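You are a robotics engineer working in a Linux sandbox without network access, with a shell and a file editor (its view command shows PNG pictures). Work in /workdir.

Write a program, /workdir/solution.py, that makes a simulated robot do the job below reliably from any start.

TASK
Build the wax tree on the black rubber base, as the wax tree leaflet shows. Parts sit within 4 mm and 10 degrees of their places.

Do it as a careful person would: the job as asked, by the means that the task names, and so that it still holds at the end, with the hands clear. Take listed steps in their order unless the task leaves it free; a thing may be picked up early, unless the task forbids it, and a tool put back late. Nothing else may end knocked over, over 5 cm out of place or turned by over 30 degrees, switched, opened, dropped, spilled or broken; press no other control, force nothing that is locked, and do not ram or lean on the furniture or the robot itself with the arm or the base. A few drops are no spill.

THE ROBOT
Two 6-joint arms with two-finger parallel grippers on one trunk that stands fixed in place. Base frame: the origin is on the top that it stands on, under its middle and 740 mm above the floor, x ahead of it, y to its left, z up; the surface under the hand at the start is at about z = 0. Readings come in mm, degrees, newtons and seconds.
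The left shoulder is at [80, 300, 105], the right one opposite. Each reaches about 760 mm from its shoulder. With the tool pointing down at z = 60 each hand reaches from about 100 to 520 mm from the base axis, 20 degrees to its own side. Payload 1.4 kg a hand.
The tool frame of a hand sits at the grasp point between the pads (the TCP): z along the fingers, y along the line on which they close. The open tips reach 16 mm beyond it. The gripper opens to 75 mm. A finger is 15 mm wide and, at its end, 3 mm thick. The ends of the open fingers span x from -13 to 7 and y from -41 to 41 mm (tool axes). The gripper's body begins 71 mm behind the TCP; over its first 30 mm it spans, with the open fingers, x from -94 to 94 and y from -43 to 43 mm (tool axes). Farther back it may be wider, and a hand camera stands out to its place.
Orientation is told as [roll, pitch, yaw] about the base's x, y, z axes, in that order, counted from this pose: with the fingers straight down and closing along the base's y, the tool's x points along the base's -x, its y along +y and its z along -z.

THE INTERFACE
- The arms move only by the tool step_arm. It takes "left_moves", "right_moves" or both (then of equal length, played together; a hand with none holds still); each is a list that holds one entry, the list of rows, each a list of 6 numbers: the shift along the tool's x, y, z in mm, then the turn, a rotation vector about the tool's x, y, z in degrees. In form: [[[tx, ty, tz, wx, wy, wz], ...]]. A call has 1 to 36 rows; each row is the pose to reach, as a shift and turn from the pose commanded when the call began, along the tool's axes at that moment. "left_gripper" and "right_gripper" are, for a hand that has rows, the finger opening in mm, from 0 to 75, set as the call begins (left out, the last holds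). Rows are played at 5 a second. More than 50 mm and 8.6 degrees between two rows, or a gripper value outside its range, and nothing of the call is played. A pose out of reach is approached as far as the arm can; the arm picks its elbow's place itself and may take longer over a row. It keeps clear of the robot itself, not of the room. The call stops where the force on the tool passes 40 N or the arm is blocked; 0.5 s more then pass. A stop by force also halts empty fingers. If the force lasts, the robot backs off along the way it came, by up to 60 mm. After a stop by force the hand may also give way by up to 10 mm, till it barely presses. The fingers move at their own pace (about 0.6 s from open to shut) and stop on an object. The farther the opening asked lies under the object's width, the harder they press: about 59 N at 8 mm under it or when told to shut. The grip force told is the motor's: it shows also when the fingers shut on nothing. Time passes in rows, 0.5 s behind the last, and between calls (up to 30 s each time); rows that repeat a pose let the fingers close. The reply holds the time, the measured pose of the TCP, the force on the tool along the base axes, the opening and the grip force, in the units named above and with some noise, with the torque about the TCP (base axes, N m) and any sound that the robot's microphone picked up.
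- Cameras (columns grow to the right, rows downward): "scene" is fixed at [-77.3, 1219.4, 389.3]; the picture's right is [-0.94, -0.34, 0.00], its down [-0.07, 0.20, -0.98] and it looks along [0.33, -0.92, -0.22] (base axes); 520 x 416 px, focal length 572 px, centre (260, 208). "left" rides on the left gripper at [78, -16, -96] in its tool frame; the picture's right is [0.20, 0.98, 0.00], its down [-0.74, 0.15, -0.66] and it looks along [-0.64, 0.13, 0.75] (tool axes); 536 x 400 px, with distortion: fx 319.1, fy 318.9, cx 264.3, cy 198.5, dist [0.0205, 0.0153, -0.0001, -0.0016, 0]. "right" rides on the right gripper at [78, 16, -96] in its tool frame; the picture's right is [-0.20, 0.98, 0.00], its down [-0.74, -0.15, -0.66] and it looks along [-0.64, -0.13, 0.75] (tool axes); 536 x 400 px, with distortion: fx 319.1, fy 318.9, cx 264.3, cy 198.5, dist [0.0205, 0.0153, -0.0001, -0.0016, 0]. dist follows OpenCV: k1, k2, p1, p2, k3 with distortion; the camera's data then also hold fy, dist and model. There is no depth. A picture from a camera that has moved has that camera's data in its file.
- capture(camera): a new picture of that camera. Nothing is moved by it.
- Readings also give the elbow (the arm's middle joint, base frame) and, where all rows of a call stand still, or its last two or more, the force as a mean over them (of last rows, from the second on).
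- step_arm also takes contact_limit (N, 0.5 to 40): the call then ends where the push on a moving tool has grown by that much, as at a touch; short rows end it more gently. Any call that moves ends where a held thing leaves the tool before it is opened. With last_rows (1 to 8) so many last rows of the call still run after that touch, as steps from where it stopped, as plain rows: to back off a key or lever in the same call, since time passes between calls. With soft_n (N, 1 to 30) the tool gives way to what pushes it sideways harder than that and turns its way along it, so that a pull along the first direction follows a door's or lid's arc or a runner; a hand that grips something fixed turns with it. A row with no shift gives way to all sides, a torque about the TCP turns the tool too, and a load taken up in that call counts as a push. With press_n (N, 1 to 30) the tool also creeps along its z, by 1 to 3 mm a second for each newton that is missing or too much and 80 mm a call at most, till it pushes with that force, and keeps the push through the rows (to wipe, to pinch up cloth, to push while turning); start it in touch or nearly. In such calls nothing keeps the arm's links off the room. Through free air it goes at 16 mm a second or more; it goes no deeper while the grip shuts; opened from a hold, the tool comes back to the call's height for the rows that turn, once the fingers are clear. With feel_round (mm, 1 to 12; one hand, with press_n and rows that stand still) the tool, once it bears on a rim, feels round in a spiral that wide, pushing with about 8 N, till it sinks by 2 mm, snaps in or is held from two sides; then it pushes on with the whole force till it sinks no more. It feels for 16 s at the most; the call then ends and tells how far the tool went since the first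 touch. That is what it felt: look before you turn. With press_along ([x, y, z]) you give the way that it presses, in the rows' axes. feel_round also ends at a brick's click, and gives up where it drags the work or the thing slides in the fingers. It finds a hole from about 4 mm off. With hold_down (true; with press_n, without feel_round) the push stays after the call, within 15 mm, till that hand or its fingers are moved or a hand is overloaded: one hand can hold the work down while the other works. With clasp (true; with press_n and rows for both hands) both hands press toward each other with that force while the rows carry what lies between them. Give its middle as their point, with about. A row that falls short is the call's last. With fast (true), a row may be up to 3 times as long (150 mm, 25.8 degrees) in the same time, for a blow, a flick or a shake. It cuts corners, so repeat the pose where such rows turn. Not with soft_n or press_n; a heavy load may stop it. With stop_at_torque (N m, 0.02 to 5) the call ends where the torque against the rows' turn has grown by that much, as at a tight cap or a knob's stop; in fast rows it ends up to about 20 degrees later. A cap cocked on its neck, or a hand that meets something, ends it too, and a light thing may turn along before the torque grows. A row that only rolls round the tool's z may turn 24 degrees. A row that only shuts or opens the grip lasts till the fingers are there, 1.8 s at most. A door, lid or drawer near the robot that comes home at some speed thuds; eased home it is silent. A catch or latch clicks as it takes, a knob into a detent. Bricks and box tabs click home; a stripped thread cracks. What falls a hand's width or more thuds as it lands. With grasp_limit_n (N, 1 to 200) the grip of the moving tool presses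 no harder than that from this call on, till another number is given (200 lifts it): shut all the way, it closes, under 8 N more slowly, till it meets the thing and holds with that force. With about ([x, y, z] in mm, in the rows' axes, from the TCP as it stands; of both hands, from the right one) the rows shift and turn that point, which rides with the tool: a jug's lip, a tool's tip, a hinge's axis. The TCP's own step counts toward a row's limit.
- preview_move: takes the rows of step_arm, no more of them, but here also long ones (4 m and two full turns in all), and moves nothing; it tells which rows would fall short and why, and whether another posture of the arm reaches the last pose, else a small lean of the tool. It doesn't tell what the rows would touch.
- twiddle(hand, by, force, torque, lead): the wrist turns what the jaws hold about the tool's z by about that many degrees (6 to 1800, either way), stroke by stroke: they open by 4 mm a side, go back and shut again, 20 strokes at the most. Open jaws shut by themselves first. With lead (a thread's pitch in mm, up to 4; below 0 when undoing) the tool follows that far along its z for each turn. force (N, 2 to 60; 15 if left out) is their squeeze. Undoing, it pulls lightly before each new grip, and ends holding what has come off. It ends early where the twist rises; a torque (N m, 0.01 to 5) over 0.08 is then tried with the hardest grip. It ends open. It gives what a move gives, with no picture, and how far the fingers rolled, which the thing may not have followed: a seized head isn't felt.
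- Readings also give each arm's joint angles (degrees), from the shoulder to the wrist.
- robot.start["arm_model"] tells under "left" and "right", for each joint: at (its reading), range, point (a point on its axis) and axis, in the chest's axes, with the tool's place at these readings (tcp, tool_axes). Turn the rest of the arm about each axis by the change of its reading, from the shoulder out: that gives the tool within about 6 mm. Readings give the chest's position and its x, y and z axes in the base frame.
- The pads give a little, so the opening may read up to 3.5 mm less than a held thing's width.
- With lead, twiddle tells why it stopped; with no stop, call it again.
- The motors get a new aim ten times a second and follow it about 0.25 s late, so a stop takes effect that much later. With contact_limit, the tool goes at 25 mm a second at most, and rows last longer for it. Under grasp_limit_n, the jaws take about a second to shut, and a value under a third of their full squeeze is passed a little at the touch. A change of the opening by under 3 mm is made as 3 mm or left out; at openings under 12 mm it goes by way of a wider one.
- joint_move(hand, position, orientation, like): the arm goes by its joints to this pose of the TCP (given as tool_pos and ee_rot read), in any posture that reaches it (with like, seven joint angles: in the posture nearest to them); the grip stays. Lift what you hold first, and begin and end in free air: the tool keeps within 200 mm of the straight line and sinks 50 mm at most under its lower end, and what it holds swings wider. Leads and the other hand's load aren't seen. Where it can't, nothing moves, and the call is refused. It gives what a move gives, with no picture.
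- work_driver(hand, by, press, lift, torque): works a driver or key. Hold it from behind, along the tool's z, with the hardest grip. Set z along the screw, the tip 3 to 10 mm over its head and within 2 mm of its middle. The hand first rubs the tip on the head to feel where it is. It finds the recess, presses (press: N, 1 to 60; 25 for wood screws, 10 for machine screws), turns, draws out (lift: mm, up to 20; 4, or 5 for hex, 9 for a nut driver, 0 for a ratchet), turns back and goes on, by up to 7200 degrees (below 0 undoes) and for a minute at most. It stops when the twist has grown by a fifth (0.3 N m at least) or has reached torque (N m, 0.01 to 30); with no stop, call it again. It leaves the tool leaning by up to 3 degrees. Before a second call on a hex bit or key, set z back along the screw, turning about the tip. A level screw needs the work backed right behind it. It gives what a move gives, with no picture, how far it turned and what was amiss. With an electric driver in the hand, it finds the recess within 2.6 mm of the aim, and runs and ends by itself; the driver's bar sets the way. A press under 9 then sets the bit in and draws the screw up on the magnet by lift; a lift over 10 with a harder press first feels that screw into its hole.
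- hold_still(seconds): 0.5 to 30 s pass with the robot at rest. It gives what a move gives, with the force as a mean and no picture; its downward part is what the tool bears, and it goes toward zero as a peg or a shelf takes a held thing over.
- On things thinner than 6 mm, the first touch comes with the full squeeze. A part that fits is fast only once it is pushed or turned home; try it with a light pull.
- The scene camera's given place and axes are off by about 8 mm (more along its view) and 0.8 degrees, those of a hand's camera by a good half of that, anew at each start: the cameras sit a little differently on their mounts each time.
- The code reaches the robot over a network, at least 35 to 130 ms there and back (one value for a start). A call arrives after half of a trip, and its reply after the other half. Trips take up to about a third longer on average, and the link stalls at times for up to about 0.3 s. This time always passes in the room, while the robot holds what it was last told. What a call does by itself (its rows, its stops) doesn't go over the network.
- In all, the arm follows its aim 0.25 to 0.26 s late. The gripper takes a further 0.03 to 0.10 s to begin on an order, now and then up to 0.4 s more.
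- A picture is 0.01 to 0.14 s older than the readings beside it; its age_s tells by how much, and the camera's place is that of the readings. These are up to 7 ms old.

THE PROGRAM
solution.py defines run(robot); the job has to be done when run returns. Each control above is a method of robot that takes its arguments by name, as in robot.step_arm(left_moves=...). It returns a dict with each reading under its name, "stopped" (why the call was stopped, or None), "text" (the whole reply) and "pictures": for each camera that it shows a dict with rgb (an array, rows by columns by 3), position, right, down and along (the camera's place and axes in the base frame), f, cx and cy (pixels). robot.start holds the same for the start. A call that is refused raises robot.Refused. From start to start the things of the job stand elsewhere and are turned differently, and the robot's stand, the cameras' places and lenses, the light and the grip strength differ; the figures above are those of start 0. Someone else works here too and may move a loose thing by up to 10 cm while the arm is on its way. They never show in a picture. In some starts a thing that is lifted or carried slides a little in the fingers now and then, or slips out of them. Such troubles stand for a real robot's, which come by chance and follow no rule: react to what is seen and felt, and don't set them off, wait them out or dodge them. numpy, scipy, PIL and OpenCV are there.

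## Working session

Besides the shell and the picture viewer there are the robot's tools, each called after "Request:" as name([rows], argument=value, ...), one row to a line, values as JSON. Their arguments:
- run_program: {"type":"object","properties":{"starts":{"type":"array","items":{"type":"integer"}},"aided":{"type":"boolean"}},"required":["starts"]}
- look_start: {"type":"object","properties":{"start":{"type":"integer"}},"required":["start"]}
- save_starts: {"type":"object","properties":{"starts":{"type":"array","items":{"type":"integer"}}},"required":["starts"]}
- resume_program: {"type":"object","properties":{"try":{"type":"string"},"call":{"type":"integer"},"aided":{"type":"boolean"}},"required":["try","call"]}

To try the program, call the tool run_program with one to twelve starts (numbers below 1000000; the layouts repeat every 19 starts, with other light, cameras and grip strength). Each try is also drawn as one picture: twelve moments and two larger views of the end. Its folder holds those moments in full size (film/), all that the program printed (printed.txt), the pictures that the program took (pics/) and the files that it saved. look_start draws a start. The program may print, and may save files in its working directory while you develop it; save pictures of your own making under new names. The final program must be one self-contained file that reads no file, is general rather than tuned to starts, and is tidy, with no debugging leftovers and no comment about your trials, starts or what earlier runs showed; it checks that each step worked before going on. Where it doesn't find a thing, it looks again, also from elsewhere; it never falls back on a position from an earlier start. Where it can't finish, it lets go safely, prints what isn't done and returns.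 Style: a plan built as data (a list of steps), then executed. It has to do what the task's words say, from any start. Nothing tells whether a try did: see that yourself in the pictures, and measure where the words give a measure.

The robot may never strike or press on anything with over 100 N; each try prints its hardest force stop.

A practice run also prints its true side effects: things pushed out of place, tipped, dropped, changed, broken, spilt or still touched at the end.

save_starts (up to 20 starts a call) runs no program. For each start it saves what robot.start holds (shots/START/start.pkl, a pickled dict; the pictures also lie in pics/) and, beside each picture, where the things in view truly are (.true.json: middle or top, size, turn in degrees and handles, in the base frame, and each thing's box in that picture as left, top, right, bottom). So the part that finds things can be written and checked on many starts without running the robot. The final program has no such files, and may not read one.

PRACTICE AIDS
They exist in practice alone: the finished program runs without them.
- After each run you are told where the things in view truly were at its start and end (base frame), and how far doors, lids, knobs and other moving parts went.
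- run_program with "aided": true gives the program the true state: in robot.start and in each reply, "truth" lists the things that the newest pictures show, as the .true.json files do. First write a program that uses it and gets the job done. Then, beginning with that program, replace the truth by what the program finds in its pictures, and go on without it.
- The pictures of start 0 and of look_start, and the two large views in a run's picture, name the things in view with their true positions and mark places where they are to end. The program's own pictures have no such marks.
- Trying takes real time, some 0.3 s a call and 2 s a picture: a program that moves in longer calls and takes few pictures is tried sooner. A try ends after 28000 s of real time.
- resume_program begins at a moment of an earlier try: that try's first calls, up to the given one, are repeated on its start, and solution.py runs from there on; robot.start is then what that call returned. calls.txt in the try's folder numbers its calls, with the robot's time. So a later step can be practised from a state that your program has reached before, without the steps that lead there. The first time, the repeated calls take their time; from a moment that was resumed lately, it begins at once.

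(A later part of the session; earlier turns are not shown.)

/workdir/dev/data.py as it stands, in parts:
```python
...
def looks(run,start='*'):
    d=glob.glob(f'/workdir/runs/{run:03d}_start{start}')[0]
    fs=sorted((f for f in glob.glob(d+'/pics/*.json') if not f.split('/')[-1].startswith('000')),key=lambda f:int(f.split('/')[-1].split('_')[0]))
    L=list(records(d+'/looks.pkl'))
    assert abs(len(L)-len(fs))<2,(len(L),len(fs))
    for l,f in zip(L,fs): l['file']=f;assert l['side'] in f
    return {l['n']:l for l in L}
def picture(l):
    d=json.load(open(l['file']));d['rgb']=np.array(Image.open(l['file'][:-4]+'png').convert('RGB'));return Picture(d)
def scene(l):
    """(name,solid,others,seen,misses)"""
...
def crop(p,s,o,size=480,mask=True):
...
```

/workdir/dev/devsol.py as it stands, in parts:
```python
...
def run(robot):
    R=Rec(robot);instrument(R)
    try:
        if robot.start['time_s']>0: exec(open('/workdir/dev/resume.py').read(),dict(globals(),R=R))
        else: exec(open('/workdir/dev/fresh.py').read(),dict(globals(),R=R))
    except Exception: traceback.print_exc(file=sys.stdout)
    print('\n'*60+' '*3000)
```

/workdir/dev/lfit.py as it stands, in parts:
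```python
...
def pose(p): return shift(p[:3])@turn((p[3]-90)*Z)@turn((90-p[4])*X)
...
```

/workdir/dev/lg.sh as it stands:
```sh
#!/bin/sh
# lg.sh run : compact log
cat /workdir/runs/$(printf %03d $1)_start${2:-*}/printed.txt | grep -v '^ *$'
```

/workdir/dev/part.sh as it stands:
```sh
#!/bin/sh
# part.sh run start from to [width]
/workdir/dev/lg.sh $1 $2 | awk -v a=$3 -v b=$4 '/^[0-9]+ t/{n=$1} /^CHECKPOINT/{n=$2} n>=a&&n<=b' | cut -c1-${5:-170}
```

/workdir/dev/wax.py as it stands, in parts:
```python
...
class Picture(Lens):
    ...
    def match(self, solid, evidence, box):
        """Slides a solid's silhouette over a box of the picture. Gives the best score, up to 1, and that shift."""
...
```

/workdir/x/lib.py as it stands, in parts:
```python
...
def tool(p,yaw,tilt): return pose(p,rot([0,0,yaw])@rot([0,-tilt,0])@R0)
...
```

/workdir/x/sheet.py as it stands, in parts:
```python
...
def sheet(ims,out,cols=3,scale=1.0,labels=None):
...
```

View /workdir/v/a.png

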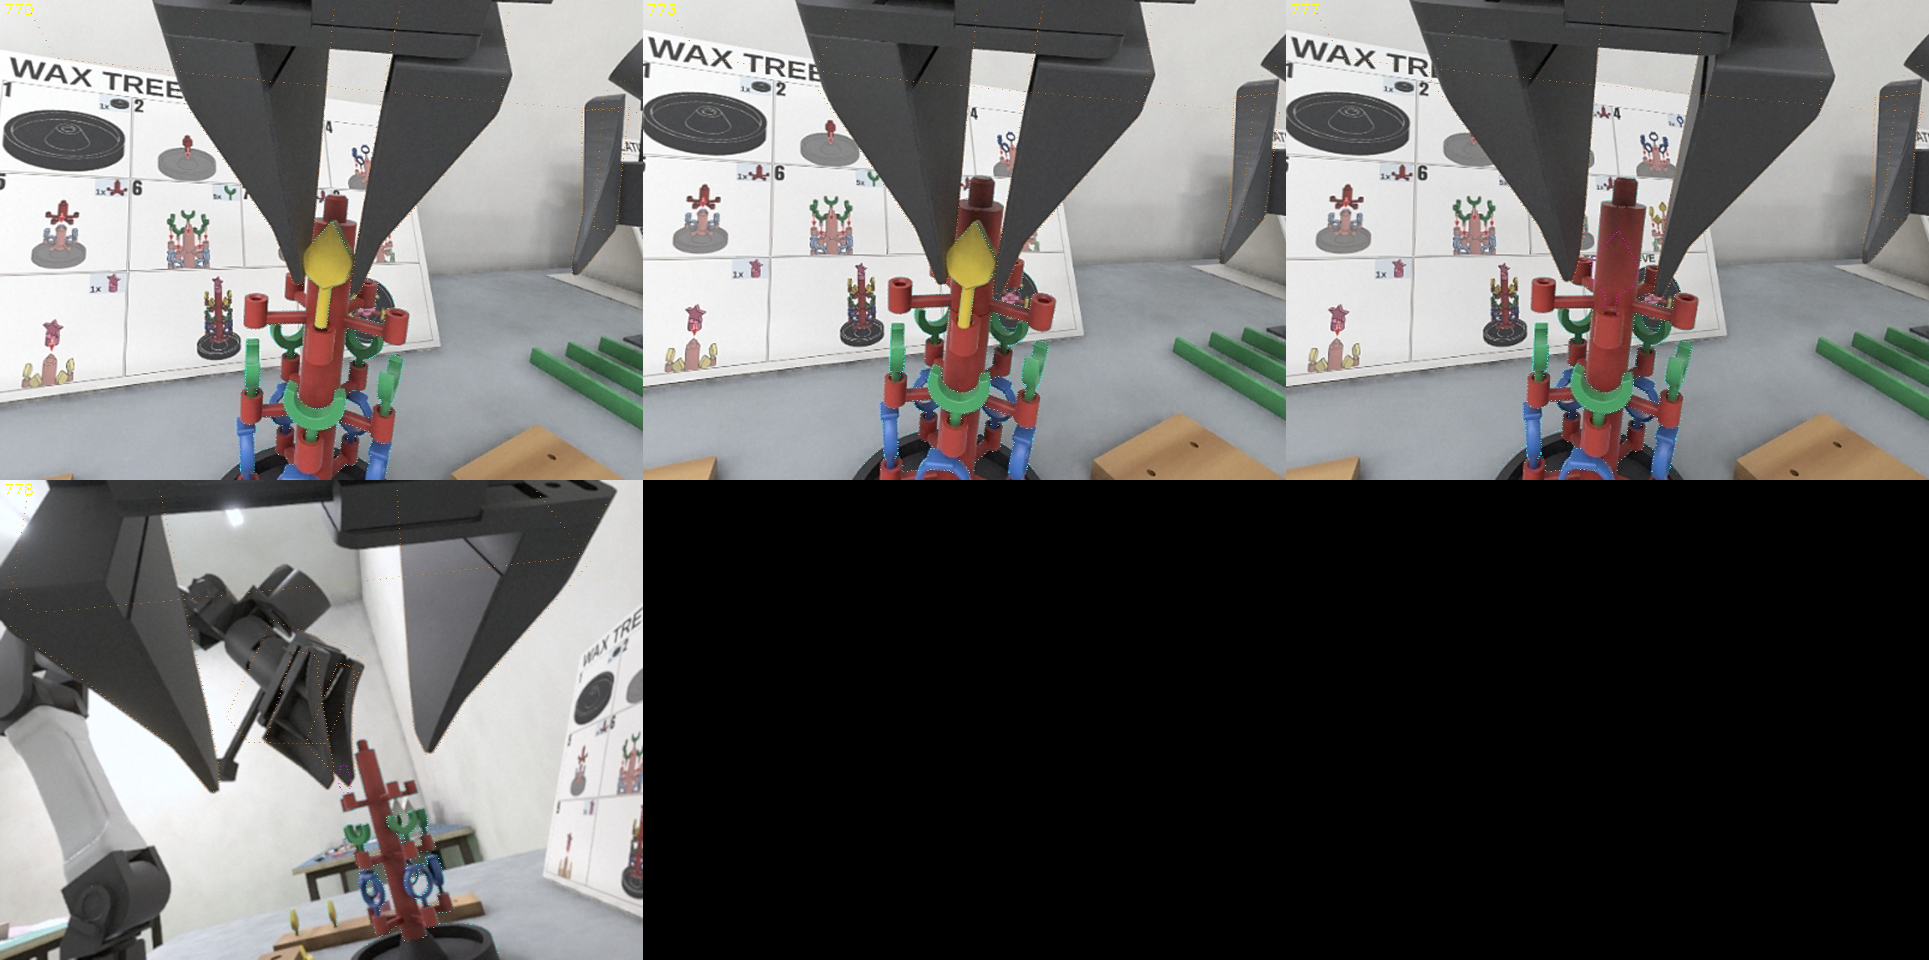

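```bash
cd /workdir/dev; cat > ins.py <<'EOF'
# ins.py runs: one line for each insertion of a pattern
import sys,re,glob,subprocess,numpy as np
from scipy.spatial.transform import Rotation as Ro
def vec(s): return np.array(s.split(),float)
rows=[]
for r in sys.argv[1:]:
  for d in sorted(glob.glob(f'/workdir/runs/{int(r):03d}_*')):
    s=d.split('start')[1]
    L=subprocess.run(['sh','lg.sh',r,s],capture_output=True,text=True).stdout.splitlines()
    cur=None
    for l in L:
        m=re.match(r'PICK (\d+) (\w+) (\w+).*width (\d+) tilt (-?\d+)',l)
        if m: cur=dict(id=f'{r}:{s}',n=int(m[1]),side=m[2][0],name=m[3],w=int(m[4]),t=int(m[5]),wl=0,ws=0,st=[],sinks=[],end=None,tr='');rows.append(cur);continue
        if not cur: continue
        if l.startswith('Trying'): cur['tr']+=l[14:40]
        if cur['end'] is not None: continue
        m=re.match(r'(\d+) t\S+ look (\w)',l)
        if m and m[2]!=cur['side']: cur['wl']+=1;cur['ws']+='*' in l
        m=re.match(r'\s+in seat \[(.*?)\] sd \[(.*?)\] on \[(.*?)\]',l)
        if m: cur['st'].append(np.r_[vec(m[1]),vec(m[2]),vec(m[3])])
        if 'SINK' in l: cur['sinks'].append(len(cur['st']))
        if 'grip' in l and cur['sinks']: cur['end']=len(cur['st'])
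for c in rows:
    if c['name'] not in('drop','ring','crescent') or c['end'] is None: continue
    a,b=c['st'][c['sinks'][0]-1],c['st'][c['end']-1]
    za,zb=[Ro.from_rotvec(x[12:15],degrees=True).as_matrix()[:,2] for x in(a,b)]
    print(c['id'],c['n'],c['side'],c['name'][:2],'w',c['w'],'t',c['t'],f"watch {c['ws']}/{c['wl']} sinks {len(c['sinks'])} before {a[:6].round(1)} h {b[2]:.1f} b {np.hypot(*b[:2]):.1f} dtilt {np.degrees(np.linalg.norm(za-zb)):.1f}",c['tr'][:30])
EOF
python3 ins.py 21 24 | sed 's/  */ /g' > /tmp/ins.txt; wc -l /tmp/ins.txt; grep -v ' w 6 ' /tmp/ins.txt | sort -k4,4 -s; grep ' w 6 ' /tmp/ins.txt | awk '{for(i=1;i<=NF;i++){if($i=="dtilt"&&$(i+1)>0.9||$i=="h"&&$(i+1)>5.8||$i=="sinks"&&$(i+1)>1){print;break}}}'
```

```text
264 /tmp/ins.txt
21:16 414 l cr w 23 t 25 watch 5/5 sinks 1 before [ 0. -0.1 12.2 0.3 0.4 0.9] h 4.9 b 0.3 dtilt 0.1 
21:16 457 l cr w 23 t 25 watch 4/5 sinks 1 before [-0.2 0.2 11.5 0.9 -1.1 -2.8] h 3.5 b 0.4 dtilt 0.1 
21:9 870 l cr w 23 t 25 watch 6/6 sinks 1 before [ 0.1 -0.3 11.4 0.8 0.5 0.9] h 4.3 b 0.1 dtilt 0.1 
21:9 956 l cr w 23 t 15 watch 8/8 sinks 1 before [ 0.1 -0.2 11.8 -0.8 0.6 -1.8] h 5.1 b 0.5 dtilt 0.1 
24:23 463 l cr w 23 t 25 watch 5/5 sinks 1 before [-0.1 -0. 10.5 -0.8 0.2 0.4] h 5.4 b 0.4 dtilt 0.1 
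24:23 506 l cr w 23 t 25 watch 4/4 sinks 1 before [-0.1 -0.2 11.3 -0.3 -0.1 0.1] h 2.6 b 0.2 dtilt 0.1 
24:25 419 l cr w 23 t 25 watch 4/4 sinks 1 before [ 0.1 -0.1 12.6 -1. -0.7 -1.5] h 5.3 b 0.2 dtilt 0.1 
24:28 559 l cr w 23 t 25 watch 4/4 sinks 1 before [ 0. -0.6 12.5 -1.4 0.5 -0.2] h 4.7 b 0.2 dtilt 0.0 
24:28 599 l cr w 23 t 25 watch 6/6 sinks 1 before [ 0. -0.1 12.2 0.5 -0.7 -2. ] h 4.0 b 0.2 dtilt 0.1 
21:10 1007 l dr w 17 t 35 watch 20/24 sinks 5 before [-5.6 -4.3 17.4 -2.8 3.6 -2.2] h 5.7 b 0.3 dtilt 0.6 
21:12 836 l dr w 17 t 35 watch 1/5 sinks 1 before [ 0.2 0.1 10.8 -0.5 -1.2 1.4] h 2.7 b 0.7 dtilt 0.3 
21:16 844 l dr w 17 t 25 watch 3/3 sinks 1 before [ 0.1 0.1 12.9 0.2 -0.1 -0.5] h 6.2 b 0.4 dtilt 0.0 
21:16 1037 l dr w 17 t 10 watch 3/5 sinks 1 before [-0. 0.3 13. -1.2 0.3 -1.8] h 5.7 b 0.4 dtilt 0.3 
21:16 1077 l dr w 17 t 35 watch 4/6 sinks 1 before [ 0.2 -0.8 11.2 -0.9 1.3 0. ] h 4.3 b 0.3 dtilt 0.2 
21:16 1156 l dr w 17 t 45 watch 2/4 sinks 1 before [ 0.4 -0.6 12.6 -0.5 -1.2 1.2] h 4.4 b 0.4 dtilt 0.1 
24:18 741 l dr w 17 t 30 watch 5/5 sinks 1 before [ 0.1 0.8 13.7 -1. 0.3 -1.8] h 4.8 b 0.3 dtilt 0.1 
24:20 615 l dr w 17 t 30 watch 11/11 sinks 1 before [-0.2 0.9 14.7 0.1 -0.2 -2.8] h 5.9 b 0.3 dtilt 0.0 
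24:23 753 l dr w 17 t 15 watch 6/6 sinks 1 before [-0.2 0.8 12.9 -0.6 -0.7 -0.4] h 5.3 b 0.1 dtilt 0.0 
24:23 793 l dr w 17 t 30 watch 2/12 sinks 2 before [ 0. 0.2 10.9 -0.7 0.9 0.2] h 6.3 b 0.5 dtilt 1.2 the drop is not where it s
24:25 719 l dr w 17 t 30 watch 5/10 sinks 1 before [ 0.4 1.8 10.2 3.5 -1.3 7.2] h 6.2 b 1.1 dtilt 6.0 the drop is not where it s
24:25 1001 l dr w 17 t 30 watch 12/12 sinks 1 before [-0.3 0.3 12. -0.5 -0.9 -3.1] h 4.5 b 0.9 dtilt 0.0 the left arm fell short.the le
24:26 684 l dr w 17 t 30 watch 5/5 sinks 1 before [-0.2 0.1 11.1 -0.9 -0.3 0.2] h 5.3 b 0.6 dtilt 0.1 
24:27 776 l dr w 17 t 25 watch 3/4 sinks 1 before [-0.1 0.7 12.9 -0.9 -0.4 -1.7] h 5.9 b 0.1 dtilt 0.1 
24:28 863 l dr w 17 t 30 watch 4/4 sinks 1 before [ 0.2 1. 12.8 -1.1 0.9 1.2] h 5.6 b 0.3 dtilt 0.2 
24:38 620 l dr w 17 t 30 watch 7/7 sinks 1 before [-0.1 0.4 14.3 -0.4 0.4 -1.9] h 6.3 b 0.4 dtilt 0.1 
24:38 123 r ri w 22 t 30 watch 9/9 sinks 1 before [ 0.2 -0.9 15.1 -0.4 -0.1 0.6] h 2.1 b 0.5 dtilt 0.0 
21:10 167 r ri w 6 t 30 watch 10/10 sinks 3 before [ 0.4 -0.8 12. 0.4 -0.2 0.7] h 4.3 b 0.1 dtilt 0.4 
21:10 270 r ri w 6 t 25 watch 5/7 sinks 2 before [-0.2 0.6 12.5 0.2 -0.3 -2.3] h 3.4 b 0.7 dtilt 0.6 
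21:10 311 r ri w 6 t 25 watch 8/8 sinks 2 before [-0. 0.2 10.6 -0.5 0.2 -0.1] h 2.9 b 0.4 dtilt 0.0 
21:10 402 r cr w 6 t 35 watch 11/13 sinks 2 before [-0.3 0.2 11.9 -1.4 0.7 3. ] h 2.1 b 0.4 dtilt 0.0 the right hand does not co
21:10 516 r cr w 6 t 30 watch 5/5 sinks 2 before [-0. 0.3 11.8 -0.6 -0.2 -0.3] h 5.4 b 0.3 dtilt 0.1 
21:10 596 r cr w 6 t 30 watch 2/6 sinks 2 before [ 0.2 0.1 12.6 -0.5 0.1 1.4] h 6.2 b 0.3 dtilt 0.1 
21:10 638 l cr w 6 t 20 watch 8/13 sinks 1 before [ 0.6 -0.3 12.2 1.1 0.3 -1.6] h 6.4 b 0.3 dtilt 0.1 
21:10 783 r dr w 6 t 30 watch 9/11 sinks 1 before [-0.3 -0. 10.6 -0.3 -0.3 1.3] h 6.1 b 0.2 dtilt 0.1 
21:12 668 l dr w 6 t 35 watch 5/7 sinks 2 before [ 0.2 -0.3 13.4 -0.1 -0. 1.3] h 4.6 b 0.6 dtilt 0.1 
21:15 222 r ri w 6 t 25 watch 5/7 sinks 2 before [-0.3 -0.5 12.8 0. -0. -0.7] h 6.2 b 0.3 dtilt 0.0 
21:15 311 r ri w 6 t 20 watch 5/7 sinks 2 before [-0.2 0.5 11.6 -0.6 0.3 -0.5] h 0.3 b 0.1 dtilt 0.5 
21:15 356 r ri w 6 t 20 watch 7/7 sinks 2 before [ 0.2 0.4 11. -0.4 -0.1 1.6] h 5.5 b 0.2 dtilt 0.3 
21:15 536 r cr w 6 t 25 watch 3/4 sinks 1 before [-0. -0.1 13. -0.2 0.2 1.9] h 6.2 b 0.1 dtilt 0.1 
21:15 570 r cr w 6 t 30 watch 0/7 sinks 2 before [ 0.2 -0.1 12.1 -0.8 0.1 2.1] h 6.5 b 0.1 dtilt 0.0 
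21:15 757 l dr w 6 t 30 watch 1/12 sinks 2 before [ 0.1 0.1 11.4 -1. -0.5 -2.1] h 5.2 b 1.0 dtilt 0.1 
21:16 330 l ri w 6 t 25 watch 4/4 sinks 1 before [ 0. -0.7 12.1 0.1 0.3 -1.1] h 5.9 b 0.4 dtilt 0.1 
21:16 500 r cr w 6 t 35 watch 2/7 sinks 2 before [ 0.3 0.4 10.5 2.2 -0.3 -0.9] h 3.5 b 0.3 dtilt 0.1 
21:16 688 l cr w 6 t 15 watch 6/7 sinks 2 before [ 0.4 0.1 12.2 -0.6 0.1 -0. ] h 4.1 b 1.2 dtilt 0.1 
21:17 410 r cr w 6 t 30 watch 4/5 sinks 2 before [-0. -0. 13. -0.8 1. 1.7] h 4.0 b 0.3 dtilt 0.3 
21:17 448 r cr w 6 t 25 watch 3/4 sinks 1 before [-0.1 0.2 11.9 -0.7 0.1 0.4] h 6.2 b 0.2 dtilt 0.1 
21:17 485 r cr w 6 t 30 watch 6/6 sinks 2 before [ 0.1 -0.1 13.1 0.5 0.2 -0.3] h 4.2 b 0.2 dtilt 0.3 
21:9 690 l ri w 6 t 25 watch 6/6 sinks 1 before [-0.2 0.5 12.5 0.2 0.1 2.6] h 4.4 b 1.0 dtilt 1.1 
21:9 788 l ri w 6 t 25 watch 1/5 sinks 1 before [-1.2 -0.2 12.3 -0.2 -0.1 0. ] h 6.2 b 0.2 dtilt 0.0 
24:18 199 r ri w 6 t 25 watch 6/6 sinks 2 before [ 0.6 0.7 14.3 0.3 -0.7 0.5] h 3.2 b 0.6 dtilt 0.2 
24:18 240 r ri w 6 t 25 watch 15/15 sinks 3 before [ 0.4 0.2 13. -1.1 -0.3 3.2] h 5.3 b 0.6 dtilt 0.1 
24:18 565 r cr w 6 t 30 watch 2/7 sinks 1 before [ 0.4 0.1 11.9 0.4 -0.6 -1.2] h 6.2 b 0.1 dtilt 0.0 
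24:18 781 l dr w 6 t 35 watch 4/5 sinks 1 before [ 0.4 -0.5 14.2 0. 1.5 -1.1] h 5.9 b 0.3 dtilt 0.1 
24:20 247 r ri w 6 t 25 watch 6/6 sinks 2 before [-0.1 0.7 12.5 0.1 -0. -0.5] h 3.6 b 0.7 dtilt 0.1 
24:20 379 l cr w 6 t 30 watch 2/5 sinks 2 before [ 0.4 0. 13.6 -0.1 0.4 0.6] h 1.7 b 0.3 dtilt 0.0 
24:20 535 r cr w 6 t 30 watch 6/6 sinks 1 before [-0.1 0. 13.8 0.9 -0.3 -1.7] h 6.0 b 0.4 dtilt 0.1 
24:20 791 l dr w 6 t 35 watch 6/6 sinks 2 before [ 0.3 0.3 13.3 -0.7 0.3 0.6] h 5.8 b 0.1 dtilt 0.0 
24:21 176 l ri w 6 t 25 watch 0/8 sinks 2 before [-1.1 -0.5 12.4 -0.1 1.3 2.4] h 4.3 b 0.4 dtilt 0.1 
24:21 227 l ri w 6 t 25 watch 5/5 sinks 1 before [-0.4 0.6 11.4 1.4 0.8 1.8] h 6.0 b 0.5 dtilt 0.3 
24:21 319 l ri w 6 t 25 watch 5/5 sinks 1 before [-0.2 -0.8 12.9 -1.1 0.6 -1.3] h 6.3 b 0.3 dtilt 0.0 
24:22 186 r ri w 6 t 30 watch 6/6 sinks 2 before [-0.4 0.7 14.1 0.6 -0.4 -0.1] h 4.1 b 0.6 dtilt 0.2 
24:22 228 r ri w 6 t 25 watch 5/5 sinks 1 before [-0.3 -0.9 14. -0.9 0.2 -1.5] h 6.3 b 0.4 dtilt 0.0 
24:22 434 r cr w 6 t 20 watch 5/6 sinks 1 before [-0.4 0.1 13.5 0. 0.1 2.8] h 6.1 b 0.2 dtilt 0.0 
24:22 495 r cr w 6 t 39 watch 4/4 sinks 1 before [-0.1 0.1 15.3 0.9 0.4 0.3] h 6.2 b 0.1 dtilt 0.0 
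24:22 531 r cr w 6 t 35 watch 1/5 sinks 2 before [-0.1 0.3 14.4 1.3 -0.4 -0.7] h 3.9 b 0.1 dtilt 0.2 
24:22 658 l dr w 6 t 40 watch 7/7 sinks 3 before [ 0.7 0.6 15.2 -1.7 -0.5 -1.7] h 5.0 b 0.5 dtilt 0.1 
24:22 827 r dr w 6 t 30 watch 1/6 sinks 2 before [-0.6 -0. 12.4 -0. -1. 0.7] h 3.0 b 0.9 dtilt 0.1 
24:23 319 l ri w 6 t 25 watch 6/6 sinks 1 before [-0.1 0.6 11.6 0.6 0.2 1.6] h 6.4 b 0.3 dtilt 0.0 
24:23 368 l ri w 6 t 25 watch 6/6 sinks 2 before [-0.9 -0.6 12.8 -1.1 0.2 -2. ] h 5.2 b 0.3 dtilt 0.0 
24:24 194 r ri w 6 t 25 watch 6/6 sinks 2 before [ 0. -0.5 12.2 -1.2 0.2 1. ] h 4.5 b 0.4 dtilt 0.0 
24:24 234 r ri w 6 t 25 watch 5/5 sinks 1 before [ 0.6 0.8 14. 0.5 -0.9 1. ] h 6.3 b 0.2 dtilt 0.1 
24:24 404 r cr w 6 t 30 watch 5/6 sinks 2 before [-0.3 -0. 11.8 -0.4 -0.5 -0. ] h 3.6 b 0.5 dtilt 0.1 
24:25 206 l ri w 6 t 25 watch 5/5 sinks 2 before [-0.1 -0.6 12.2 -0.9 0.4 -0.3] h 4.1 b 0.3 dtilt 0.2 
24:25 250 l ri w 6 t 25 watch 6/6 sinks 2 before [-1. -0.4 11.7 -0.2 0.6 0.7] h 5.0 b 0.6 dtilt 0.1 
24:26 257 r ri w 6 t 25 watch 8/8 sinks 1 before [ 1. -0.1 13.1 -0.7 -0.7 1.9] h 6.2 b 0.2 dtilt 0.0 
24:26 501 l cr w 6 t 30 watch 1/8 sinks 1 before [-0.2 0.1 12.2 0.7 0.3 1. ] h 6.1 b 0.1 dtilt 0.0 
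24:26 555 l cr w 6 t 30 watch 1/5 sinks 1 before [-0.5 0. 13.1 0.1 0.6 -0.3] h 6.0 b 0.1 dtilt 0.0 
24:26 762 l dr w 6 t 30 watch 1/5 sinks 1 before [ 0.6 -0.2 11.3 -0.4 0.2 -2. ] h 5.9 b 0.3 dtilt 0.1 
24:27 309 l ri w 6 t 25 watch 3/8 sinks 2 before [-0.1 -0.3 11.6 -0.4 0.7 -0. ] h 3.2 b 0.2 dtilt 0.7 
24:27 492 l cr w 6 t 20 watch 1/6 sinks 2 before [ 0.1 -0.1 12.4 0.8 0.5 -0.6] h 4.7 b 0.4 dtilt 0.0 
24:27 587 l cr w 6 t 20 watch 5/6 sinks 2 before [-0.4 0.1 13. -0.6 0.7 -3. ] h 1.9 b 0.2 dtilt 0.1 
24:28 236 l ri w 6 t 25 watch 6/6 sinks 2 before [-0.4 -0.2 11.1 0.2 0.5 0.2] h 4.1 b 0.6 dtilt 0.2 
24:28 282 l ri w 6 t 25 watch 8/8 sinks 2 before [ 0.1 0.6 11.8 1.5 0.8 2.5] h 3.6 b 0.3 dtilt 0.1 
24:28 990 l dr w 6 t 15 watch 0/4 sinks 1 before [ 0.5 -0.2 11.6 0.1 0.2 -0.5] h 5.9 b 0.2 dtilt 0.1 
24:30 132 r ri w 6 t 5 watch 6/6 sinks 1 before [-0.2 0.4 11. 0.7 -0.1 3. ] h 6.0 b 0.4 dtilt 0.1 
24:30 536 r cr w 6 t 30 watch 1/4 sinks 1 before [-0.4 -0.1 13.8 -0.4 1.2 -0.8] h 6.1 b 0.2 dtilt 0.0 
24:38 744 l dr w 6 t 35 watch 4/4 sinks 1 before [ 0.5 -0.3 14.3 -0.8 0.8 -2.4] h 6.0 b 0.1 dtilt 0.1 
24:38 780 l dr w 6 t 35 watch 1/6 sinks 2 before [ 0.4 -0.4 12. 0.5 0.6 -0.1] h 4.0 b 0.7 dtilt 0.0 
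```

```bash
cd /workdir/dev; cat > hp.sh <<'EOF'
#!/bin/sh
# hp.sh run start from to: log with the held part's fits only
sh /workdir/dev/part.sh $1 $2 $3 $4 600 | grep -v -E '^(TREE|CHECK)' | awk '/^[0-9]+ t/{o=$1" "$4; for(i=5;i<=NF;i++) if($i~/\*|MISS|^[0-9]\.[0-9]+\/|LOST|NEW/) o=o" "$i; printf "%s\n",o;next} {print}' | sed 's/  */ /g; s/np.float64//; s/ sd \[[^]]*\]//' | awk '/^[0-9]+ [lr]/{if(p)print p; p=$0;next} /^ in seat/{print p" "substr($0,9);p="";next} {if(p)print p;p="";print}' | cut -c1-${5:-140}
EOF
sh hp.sh 24 25 717 766; sh hp.sh 24 23 800 836
```

```text
717 l 0.92/26/1 NEW
 glide left [ 1. -32. 126. 77. -4. 23.] err [ 0.1 -0.26 -0. 0.07 0.26 -0.23] [170. 308. 126.] F [ 0.1 -1.2 -0.8]
719 l
choose cost 12 0.2 s
PICK 719 left drop(398.1,367.3,5.0 y87 l0.3 e8 m0) width 17 tilt 30
 glide left [ 15. -15. 112. 60. -5. 9.] err [ 0.06 0.02 0.04 0.19 -0.06 0.08] [294. 352. 147.] F [0.5 0. 1.4]
 glide left [ 15. -1. 113. 36. -9. 18.] err [-0.04 0.39 0.07 0.26 0.01 -0.09] [390. 368. 97.] F [0.7 1.2 0.2]
722 l
 glide left [ 15. -0. 119. 29. -9. 18.] err [-0.04 0.07 -0.04 0.33 0.12 -0.1 ] [391. 367. 68.] F [ 0.7 -0.5 -0.4]
724 l
 glide left [ 15. 2. 124. 22. -9. 18.] err [ 0.16 -0.04 0.11 0.06 0.08 -0.11] [392. 368. 39.] F [-0.8 0.2 0.5]
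726 l 0.90/59/59 0.90/59/32
 error [ 6.55 0.44 -3.96 0.19 -4.81 1.53]
 nudge [ 0. -1.51 2.9 -4. 0.24 -1.42] got [ 0.11 -1.45 2.89 -4.21 0.16 -1.7 ]
728 l
 error [ 3.02 0.5 -2.17 0.11 -3. 1.42]
 nudge [ 0. -1.5 2.9 -4. 0.41 -1.87] got [ 0.07 -1.31 2.61 -3.99 0.41 -1.94]
730 l
 error [-0.11 -0.36 -1.11 0.07 -1.82 1.05]
 nudge [ 0. 0.29 0. 0. 0. -0.67] got [ 0.03 0.2 0.01 -0.08 -0. -1.05]
732 l
 error [-0.03 0.56 -0.66 0.32 -1.88 1.15]
 nudge [ 0. -1.75 3.08 -4. 0.58 -1.94] got [ 0.11 -1.67 3.19 -4.24 0.52 -2.1 ]
734 l 0.88/83/34
 grip (0,) 16.7 28.2
736 l dr*0.80/44/2
 glide left [ 15. -7. 124. 23. -8. 12.] err [-0.1 0.19 -0.09 0.07 0.08 -0.04] [395. 367. 88.] F [0.2 0.1 0. ]
738 l dr*0.84/73/17
in hand [ 0.01 -0.03 -2.44 -1.69 3.65 -1.71]
 glide left [ 5. -16. 98. 53. -6. 9.] err [-0.04 -0.41 0.05 -0.02 0.25 -0.37] [365. 312. 248.] F [-0.8 0. 0.5]
 glide left [ -5. -19. 102. 63. -15. 24.] err [ 0.12 0.18 -0.39 0.28 0.13 0.03] [310. 250. 217.] F [ 0.4 -0.1 2. ]
741 l dr*0.96/75/9  [ 1.83 1.37 54.6 1.16 -0.18 0.3 ] on [340.69 232.04 129.41 -0.04 0.14 -10.69]
 glide right [ 0. -43. 110. 84. -0. 0.] err [-0.47 -0.34 -0.63 1. 0.63 -0.5 ] [ 145. -302. 211.] F [ 0.1 -2. 1.9]
 glide right [ 32. -28. 110. 84. 0. 0.] err [ 0.06 0.05 1.27 -0.04 -0.78 0.7 ] [ 160. -241. 180.] F [-1.3 0.3 -1.6]
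 glide right [ 52. 7. 107. 22. 61. -42.] err [-0.02 -0.34 -0.08 0.27 -0.2 0.13] [203. 90. 149.] F [-0.3 -0.2 0. ]
 glide right [ 32. 7. 107. 22. 61. -42.] err [ 0.04 0.02 0.31 0.75 0.3 -0.28] [323. 17. 147.] F [ 0.2 0.9 -0.5]
746 l dr*0.96/73/5  [ 1.8 1.85 54.7 1.43 -0.16 0.09] on [340.68 232.05 129.41 -0.02 0.15 -10.68]
747 r dr*0.86/14/7  [ 1.74 2.54 54.99 1.56 -0.15 0.03] on [340.66 232.04 129.41 -0.01 0.15 -10.66]
 glide left [ -4. -25. 115. 52. -16. 24.] err [ 0.19 0.18 -0.24 0.33 -0.1 -0.09] [309. 249. 177.] F [-0.3 0.4 0.7]
749 l 0.90/71/108 0.90/71/31 dr*0.90/71/13  [-0.97 -1.76 13.47 2.59 0.84 6.27] on [340.66 232.05 129.39 -0.01 0.16 -10.67]
750 r  [-0.96 -1.76 13.47 2.59 0.86 6.26] on [340.66 232.04 129.39 0. 0.15 -10.66]
 error [-10.5 10.21 -1.35 -0.51 -2.9 -3.7 ]
 nudge [ 0. -0.79 0.87 0. 0. 2.55] got [ 0.01 -0.67 0.87 0.07 0.01 2.87]
752 l dr*0.93/71/3  [ 0.43 1.17 10.57 3.24 -0.95 6.15] on [340.66 232.04 129.39 -0.01 0.13 -10.67]
753 r dr*0.93/14/59  [ 0.44 1.17 10.57 3.24 -0.93 6.15] on [340.67 232.04 129.38 0. 0.12 -10.65]
 error [-1.13 -0.71 0.19 -1.89 -2.1 -3.65]
 nudge [ 0. 0. 0. 0. 0. -0.2] got [ 0.06 0.02 -0.01 0. -0.03 -0.28]
755 l dr*0.93/69/1  [ 0.17 1.14 10.58 3.31 -0.81 7.13] on [340.67 232.04 129.38 -0.01 0.11 -10.66]
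756 r  [ 0.18 1.14 10.57 3.31 -0.8 7.13] on [340.67 232.04 129.37 0.01 0.1 -10.65]
 error [-1.37 0.97 0.07 -1.79 -2.14 -4.24]
 nudge [0. 0. 0. 0. 0. 0.12] got [ 0.01 -0.01 0. 0. 0.01 0.09]
758 l dr*0.94/69/1  [ 0.24 1.1 10.56 3.33 -0.9 7.61] on [340.68 232.04 129.37 -0. 0.1 -10.66]
759 r dr*0.86/14/97  [ 0.25 1.1 10.56 3.32 -0.89 7.6 ] on [340.68 232.04 129.36 0.01 0.09 -10.65]
 error [-2.06 1.22 -0. -1.83 -2.08 -4.53]
 nudge [ 0. -0. 0. 0.15 0. 0.4 ] got [-0.01 0.01 0. 0.29 -0. 0.62]
761 l dr*0.94/70/1  [ 0.39 2.25 10.09 3.55 -1.24 7.72] on [340.68 232.04 129.35 0. 0.09 -10.65]
762 r dr*0.93/14/100  [ 0.39 2.25 10.09 3.55 -1.23 7.71] on [340.69 232.04 129.35 0.01 0.09 -10.65]
 error [ 1.77 -1.73 0.19 -2.13 -2. -4.6 ]
 nudge [ 0. -0. 0. -0.11 -0.13 0. ] got [-0.03 0.01 -0. -0.24 -0.15 -0.01]
764 l dr*0.96/69/1  [ 0.36 1.12 10.54 3.25 -1.18 7.41] on [340.69 232.04 129.34 0.01 0.09 -10.65]
765 r dr*0.79/14/114  [ 0.37 1.12 10.54 3.25 -1.17 7.4 ] on [340.69 232.04 129.34 0.01 0.08 -10.65]
 error [-2.17 0.7 -0.02 -1.97 -1.92 -4.42]
 nudge [0. 0. 0. 0.12 0. 0. ] got [ 0.06 -0. -0.01 0.22 -0.03 0.02]
800 l
 error [-0. 0.07 -2.39 -0. -0.32 0.07]
 nudge [0. 0.75 0. 0. 0. 0. ] got [ 0.02 0.72 -0.01 -0.02 -0.06 0.01]
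802 l
 grip (0,) 16.0 28.1
804 l dr*0.86/37/1
 glide left [ 18. -11. 124. 41. -13. 27.] err [-0.07 0.15 0.07 -0.02 0.03 -0.07] [339. 377. 91.] F [ 0.2 -0.1 -0.9]
806 l dr*0.97/62/3
in hand [ 0.19 0.11 -0.1 0.3 -1.33 0.73]
 glide right [ 55. -28. 110. 84. 0. 0.] err [-0.12 -0.18 0.49 -0.6 -0.22 -1. ] [ 144. -166. 188.] F [-0.2 -0.9 -0.2]
 glide right [ 0. -43. 110. 84. 0. 0.] err [-0.84 0.02 0.18 -0.01 -0.23 0.21] [ 189. -299. 224.] F [ 0.1 0.4 -0.5]
 glide right [ 0. -28. 110. 84. 0. 0.] err [-0.5 0.1 -0.51 0.52 0.29 -0.59] [ 217. -297. 193.] F [ 0.2 -1. 1. ]
 glide left [ 1. -19. 109. 69. -1. 2.] err [ 0.09 -0.1 -0.13 -0.1 -0.29 0.41] [281. 304. 174.] F [-0.3 -0.6 0.3]
 glide left [-17. -9. 93. 69. 9. -17.] err [-0.02 0.05 0.24 0.14 -0.13 0.27] [337. 233. 216.] F [ 0. 0.7 -0.1]
812 l dr*0.97/63/2  [-0.83 1.93 51.12 0.38 0.07 -1.39] on [373.99 236.33 129.33 0.27 -0.04 165.66]
 glide right [ -0. -43. 109. 85. 0. -1.] err [-1.01 -0.25 1.29 -0.77 0.13 -0.59] [ 189. -300. 221.] F [ 0. 0.7 -1.6]
 glide right [ 65. -28. 110. 84. 0. 0.] err [ 0.15 0.33 0.06 0.74 -0.29 0.4 ] [ 115. -155. 187.] F [-0.3 -0.4 0.2]
 glide right [ 65. -17. 112. 31. 0. 0.] err [ 0.51 -0.22 0.35 -0.11 0.59 0.2 ] [193. 41. 233.] F [-0.3 -0.3 -0.1]
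816 l dr*0.97/63/2  [-0.82 2.01 51.15 0.31 0.11 -2.17] on [374. 236.33 129.34 0.26 -0.05 165.69]
817 r  [-0.83 2. 51.17 0.32 0.1 -2.19] on [373.99 236.34 129.33 0.23 -0.02 165.73]
 glide left [-17. -12. 105. 60. 11. -19.] err [ 0.05 0.29 0.01 -0.12 0.01 -0.16] [337. 234. 178.] F [ 0.7 -0.2 0. ]
819 l dr*0.82/63/2  [ 0.68 -0.08 14.01 -1.36 0.66 0.17] on [373.98 236.32 129.32 0.24 -0. 165.74]
820 r dr*0.86/14/0  [ 0.7 -0.09 14.01 -1.36 0.65 0.12] on [373.98 236.32 129.31 0.23 -0. 165.76]
 error [-3.56 -1.99 -1.35 0.15 0.14 -0.07]
 nudge [ 0. 0.37 0. 0.21 0. -0.79] got [ 0.09 0.58 -0.01 0.2 -0.08 -0.88]
822 l dr*0.82/64/3  [ 0.03 0.24 10.94 -0.69 0.91 0.14] on [373.98 236.32 129.31 0.25 0. 165.77]
823 r dr*0.93/14/0  [ 0.04 0.19 10.91 -0.67 0.9 0.15] on [373.97 236.32 129.3 0.24 0.01 165.79]
 nudge [0. 1.29 0. 0. 0. 0. ] got [ 0.03 1.11 -0.01 -0.02 -0. 0.01]
 SINK 6.1 [ 0.03 1.11 -0.01 -0.02 -0. 0.01] F [ 0.3 -0.3 0.2]
825 l 0.94/48/46 dr*0.94/48/13  [ 0.14 -4.86 4.98 -8.12 0.46 -3.99] on [373.88 236.36 129.23 0.51 0.13 165.73]
826 r  [ 0.16 -4.88 5.01 -8.05 0.43 -4.04] on [373.93 236.31 129.26 0.39 0.13 165.76]
 nudge [-0. -1.11 0. 0. 0. -0. ] got [ 0.11 -0.9 -0.04 0.06 -0.01 -0. ]
828 l dr*0.88/57/5  [ 0.49 -4.73 9.15 -8.92 0.8 -5. ] on [373.98 236.54 129.25 0.62 0.19 165.8 ]
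829 r  [ 0.51 -4.78 9.19 -8.8 0.77 -5.04] on [373.96 236.36 129.27 0.44 0.16 165.79]
830 l dr*0.91/54/5  [ 0.51 -4.86 9.07 -8.51 0.96 -6.34] on [373.97 236.36 129.27 0.44 0.13 165.79]
831 r  [ 0.52 -4.88 9.07 -8.49 0.95 -6.36] on [373.94 236.34 129.27 0.41 0.12 165.8 ]
 error [-19.55 -3.82 1.62 -0.09 6.46 3.6 ]
 nudge [ 0. 3.02 -3.68 4. 0. -1.2 ] got [-0.04 3. -3.9 4.19 0. -1.12]
833 l dr*0.87/63/12  [ 0.19 -1.81 10.67 -2.25 1.35 -6.85] on [373.92 236.32 129.28 0.4 0.12 165.81]
834 r  [ 0.19 -1.82 10.67 -2.25 1.33 -6.86] on [373.9 236.3 129.28 0.4 0.14 165.81]
 error [-10.73 -1.15 0.68 0.6 1.58 4.02]
 nudge [ 0. -0.36 -0. 0.62 0. -1.38] got [-0.02 -0.19 -0.02 0.98 0.03 -1.4 ]
836 l dr*0.89/61/4  [ 0.42 2.78 10.47 -0.65 1.93 -5.98] on [373.89 236.29 129.29 0.43 0.14 165.81]
```

```bash
cd /workdir/dev; cat data.py | head -50; ls ../runs/024_start25/pics | sed -n 1,6p; cat tip.py | head -40
```

```text
from util import *
import json,glob
from PIL import Image
def looks(run,start='*'):
    d=glob.glob(f'/workdir/runs/{run:03d}_start{start}')[0]
    fs=sorted((f for f in glob.glob(d+'/pics/*.json') if not f.split('/')[-1].startswith('000')),key=lambda f:int(f.split('/')[-1].split('_')[0]))
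    L=list(records(d+'/looks.pkl'))
    assert abs(len(L)-len(fs))<2,(len(L),len(fs))
    for l,f in zip(L,fs): l['file']=f;assert l['side'] in f
    return {l['n']:l for l in L}
def picture(l):
    d=json.load(open(l['file']));d['rgb']=np.array(Image.open(l['file'][:-4]+'png').convert('RGB'));return Picture(d)
def scene(l):
    """(name,solid,others,seen,misses)"""
    hands=[Solid('black',sh,T@shift(s*o/2*Y)) for T,o in l['tools'] for s,sh in FINGERS.items()]+[Solid('black',PALM,T) for T,o in l['tools']]
    def inview(s):
        m=carry(s.pose,s.shape.middle);return (np.abs(m[:2])<m[2]*np.array([.83,.62])+1.3*s.shape.radius).all()
    S=[(n,Solid(KINDS[n].colour,KINDS[n].shape,T),a,b) for n,T,a,b in l['things']];S=[s for s in S if inview(s[1])];hands=list(filter(inview,hands))
    for n,s,a,b in S:
        o=hands+[x[1] for x in S if x[1] is not s];P=l['cam']@s.pose
        if KINDS[n].foot and P[2,3]<14 and lean(P)<30: o.append(Solid('wood',BOARD,inv(l['cam'])@shift(P[:3,3]*[1,1,0])))
        yield n,s,o,a,b
def crop(p,s,o,size=480,mask=True):
    P,N=p.contour(s,o);px,n,_=p.project(s.pose,P,N);off,f=p.edges(s.colour,px,n,2)
    u=p.pixels(carry(s.pose,s.shape.points));w=int((u.max(0)-u.min(0)).max())+14;c=((u.max(0)+u.min(0)-w)/2).astype(int);K=size/w
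    im=cv2.resize(cv2.warpAffine(255*(p.rgb/255).clip(0,1)**.8,np.c_[np.eye(2),-c],(w,w)).astype(np.uint8),(size,size),interpolation=cv2.INTER_LINEAR)
    m=cv2.resize(cv2.warpAffine(p.masks[s.colour],np.c_[np.eye(2),-c],(w,w)),(size,size))>.5
    if mask: im[cv2.morphologyEx(m.astype(np.uint8),cv2.MORPH_GRADIENT,np.ones((2,2)))>0]=255
    for u,d,e,ok in zip(px,n,off,f):
        a=((u-c+.5)*K).astype(int);b=((u+d*e-c+.5)*K).astype(int)
        cv2.line(im,a,b,(255,255,0));cv2.circle(im,b,2,((0,255,255) if abs(e)<1 else (255,255,0)) if ok else (255,0,255),-1)
    return im
if __name__=='__main__':
    r=sys.argv[1].split(':');L=looks(int(r[0]),*r[1:]);ims=[];lab=[]
    for a in sys.argv[2:]:
        n,name,*m=a.split(':');l=L[int(n)];p=picture(l)
        for nm,s,o,seen,mis in sorted(scene(l),key=lambda x:norm(x[1].pose[:3,3])):
            if nm.startswith(name) and (not m or mis) and len(p.contour(s,o)[0]): ims.append(crop(p,s,o));lab.append(a);break
    sheet(ims,'../v/a.png',4,1,lab)
000_left.json
000_left.png
000_right.json
000_right.png
000_scene.json
000_scene.png
# tip.py run...: when do upright patterns tip / wheels turn (truth), and by which move
from util import *
import glob
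from collections import Counter
C=Counter();Wt=[]
for r in sys.argv[1:]:
  for d in sorted(glob.glob(f'/workdir/runs/{int(r):03d}_start*')):
    moves=list(records(d+'/moves.pkl'));b=None;pats=[];wh={};lastn=0
    for l in records(d+'/looks.pkl'):
        T=l['truth'] or []
        for t in T:
            if 'rubber' in t['name']: b=np.array(t['centre'][:2])
        if b is None: continue
        def ev(n0): 
            m=[m for m in moves if n0<=m['n']<l['n']]
            return '+'.join(dict.fromkeys(x['tag'] for x in m))+':'+'/'.join(dict.fromkeys('pat' if x['held'] in('ring','crescent','drop') else str(x['held']) for x in m))
        for t in T:
            c=np.array(t['centre'])
            if not t['name'].startswith('wax') or norm(c[:2]-b)>40: continue
            nm=t['name'].split()[1][:2].replace('ru','wh').replace('sp','bu');z=c[2]
            zs={'bu':[28],'wh':[66,112,158],'ri':[60],'cr':[102],'dr':[151],'st':[199]}[nm]
            if min(abs(z-np.array(zs)))>2: continue
            t=dict(t,n=l['n'],h=heading(c[:2]-b),nm=nm)
            if nm in('ri','cr','dr'):
                o=[p for p in pats if p['nm']==nm and abs(wrap(p['h']-t['h']))<=30]
                pats=[p for p in pats if p not in o]+[t]
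                if not o: C['first',nm,t['tilt']>3]+=1
                elif o[0]['tilt']<=3<t['tilt']: C['tip',ev(o[0]['n'])]+=1
                elif o[0]['tilt']>3>=t['tilt']: C['untip']+=1
            elif nm=='wh':
                k=round((z-20)/46);o=wh.get(k);wh[k]=t
                if o and (abs(wrap(t['yaw']-o['yaw']))>1 or t['tilt']>=3>o['tilt']): print(d[-11:],l['n'],'wh',k,'turn',wrap(t['yaw']-o['yaw']),'tilt',t['tilt'],ev(o['n']))
for k in sorted(C,key=str): print(k,C[k])
```

```bash
cd /workdir/dev; cat > t1.py <<'EOF'
from data import *
ims=[];lab=[]
for s,ns in (25,(738,746,749,770,753,762)),(23,(816,822,825,845,823,846)):
    L=looks(24,s)
    for n in ns:
        l=L[n];p=picture(l);tool=l['tools'][0][0]
        for nm,so,o,seen,mis in sorted(scene(l),key=lambda x:norm(x[1].pose[:3,3]-tool[:3,3])):
            if nm=='drop': ims.append(crop(p,so,o,mask=False));lab.append(f'{s}:{n}');break
sheet(ims,'../v/a.png',4,1,lab)
EOF
OMP_NUM_THREADS=1 python3 t1.py
```

```text
(no output)
```

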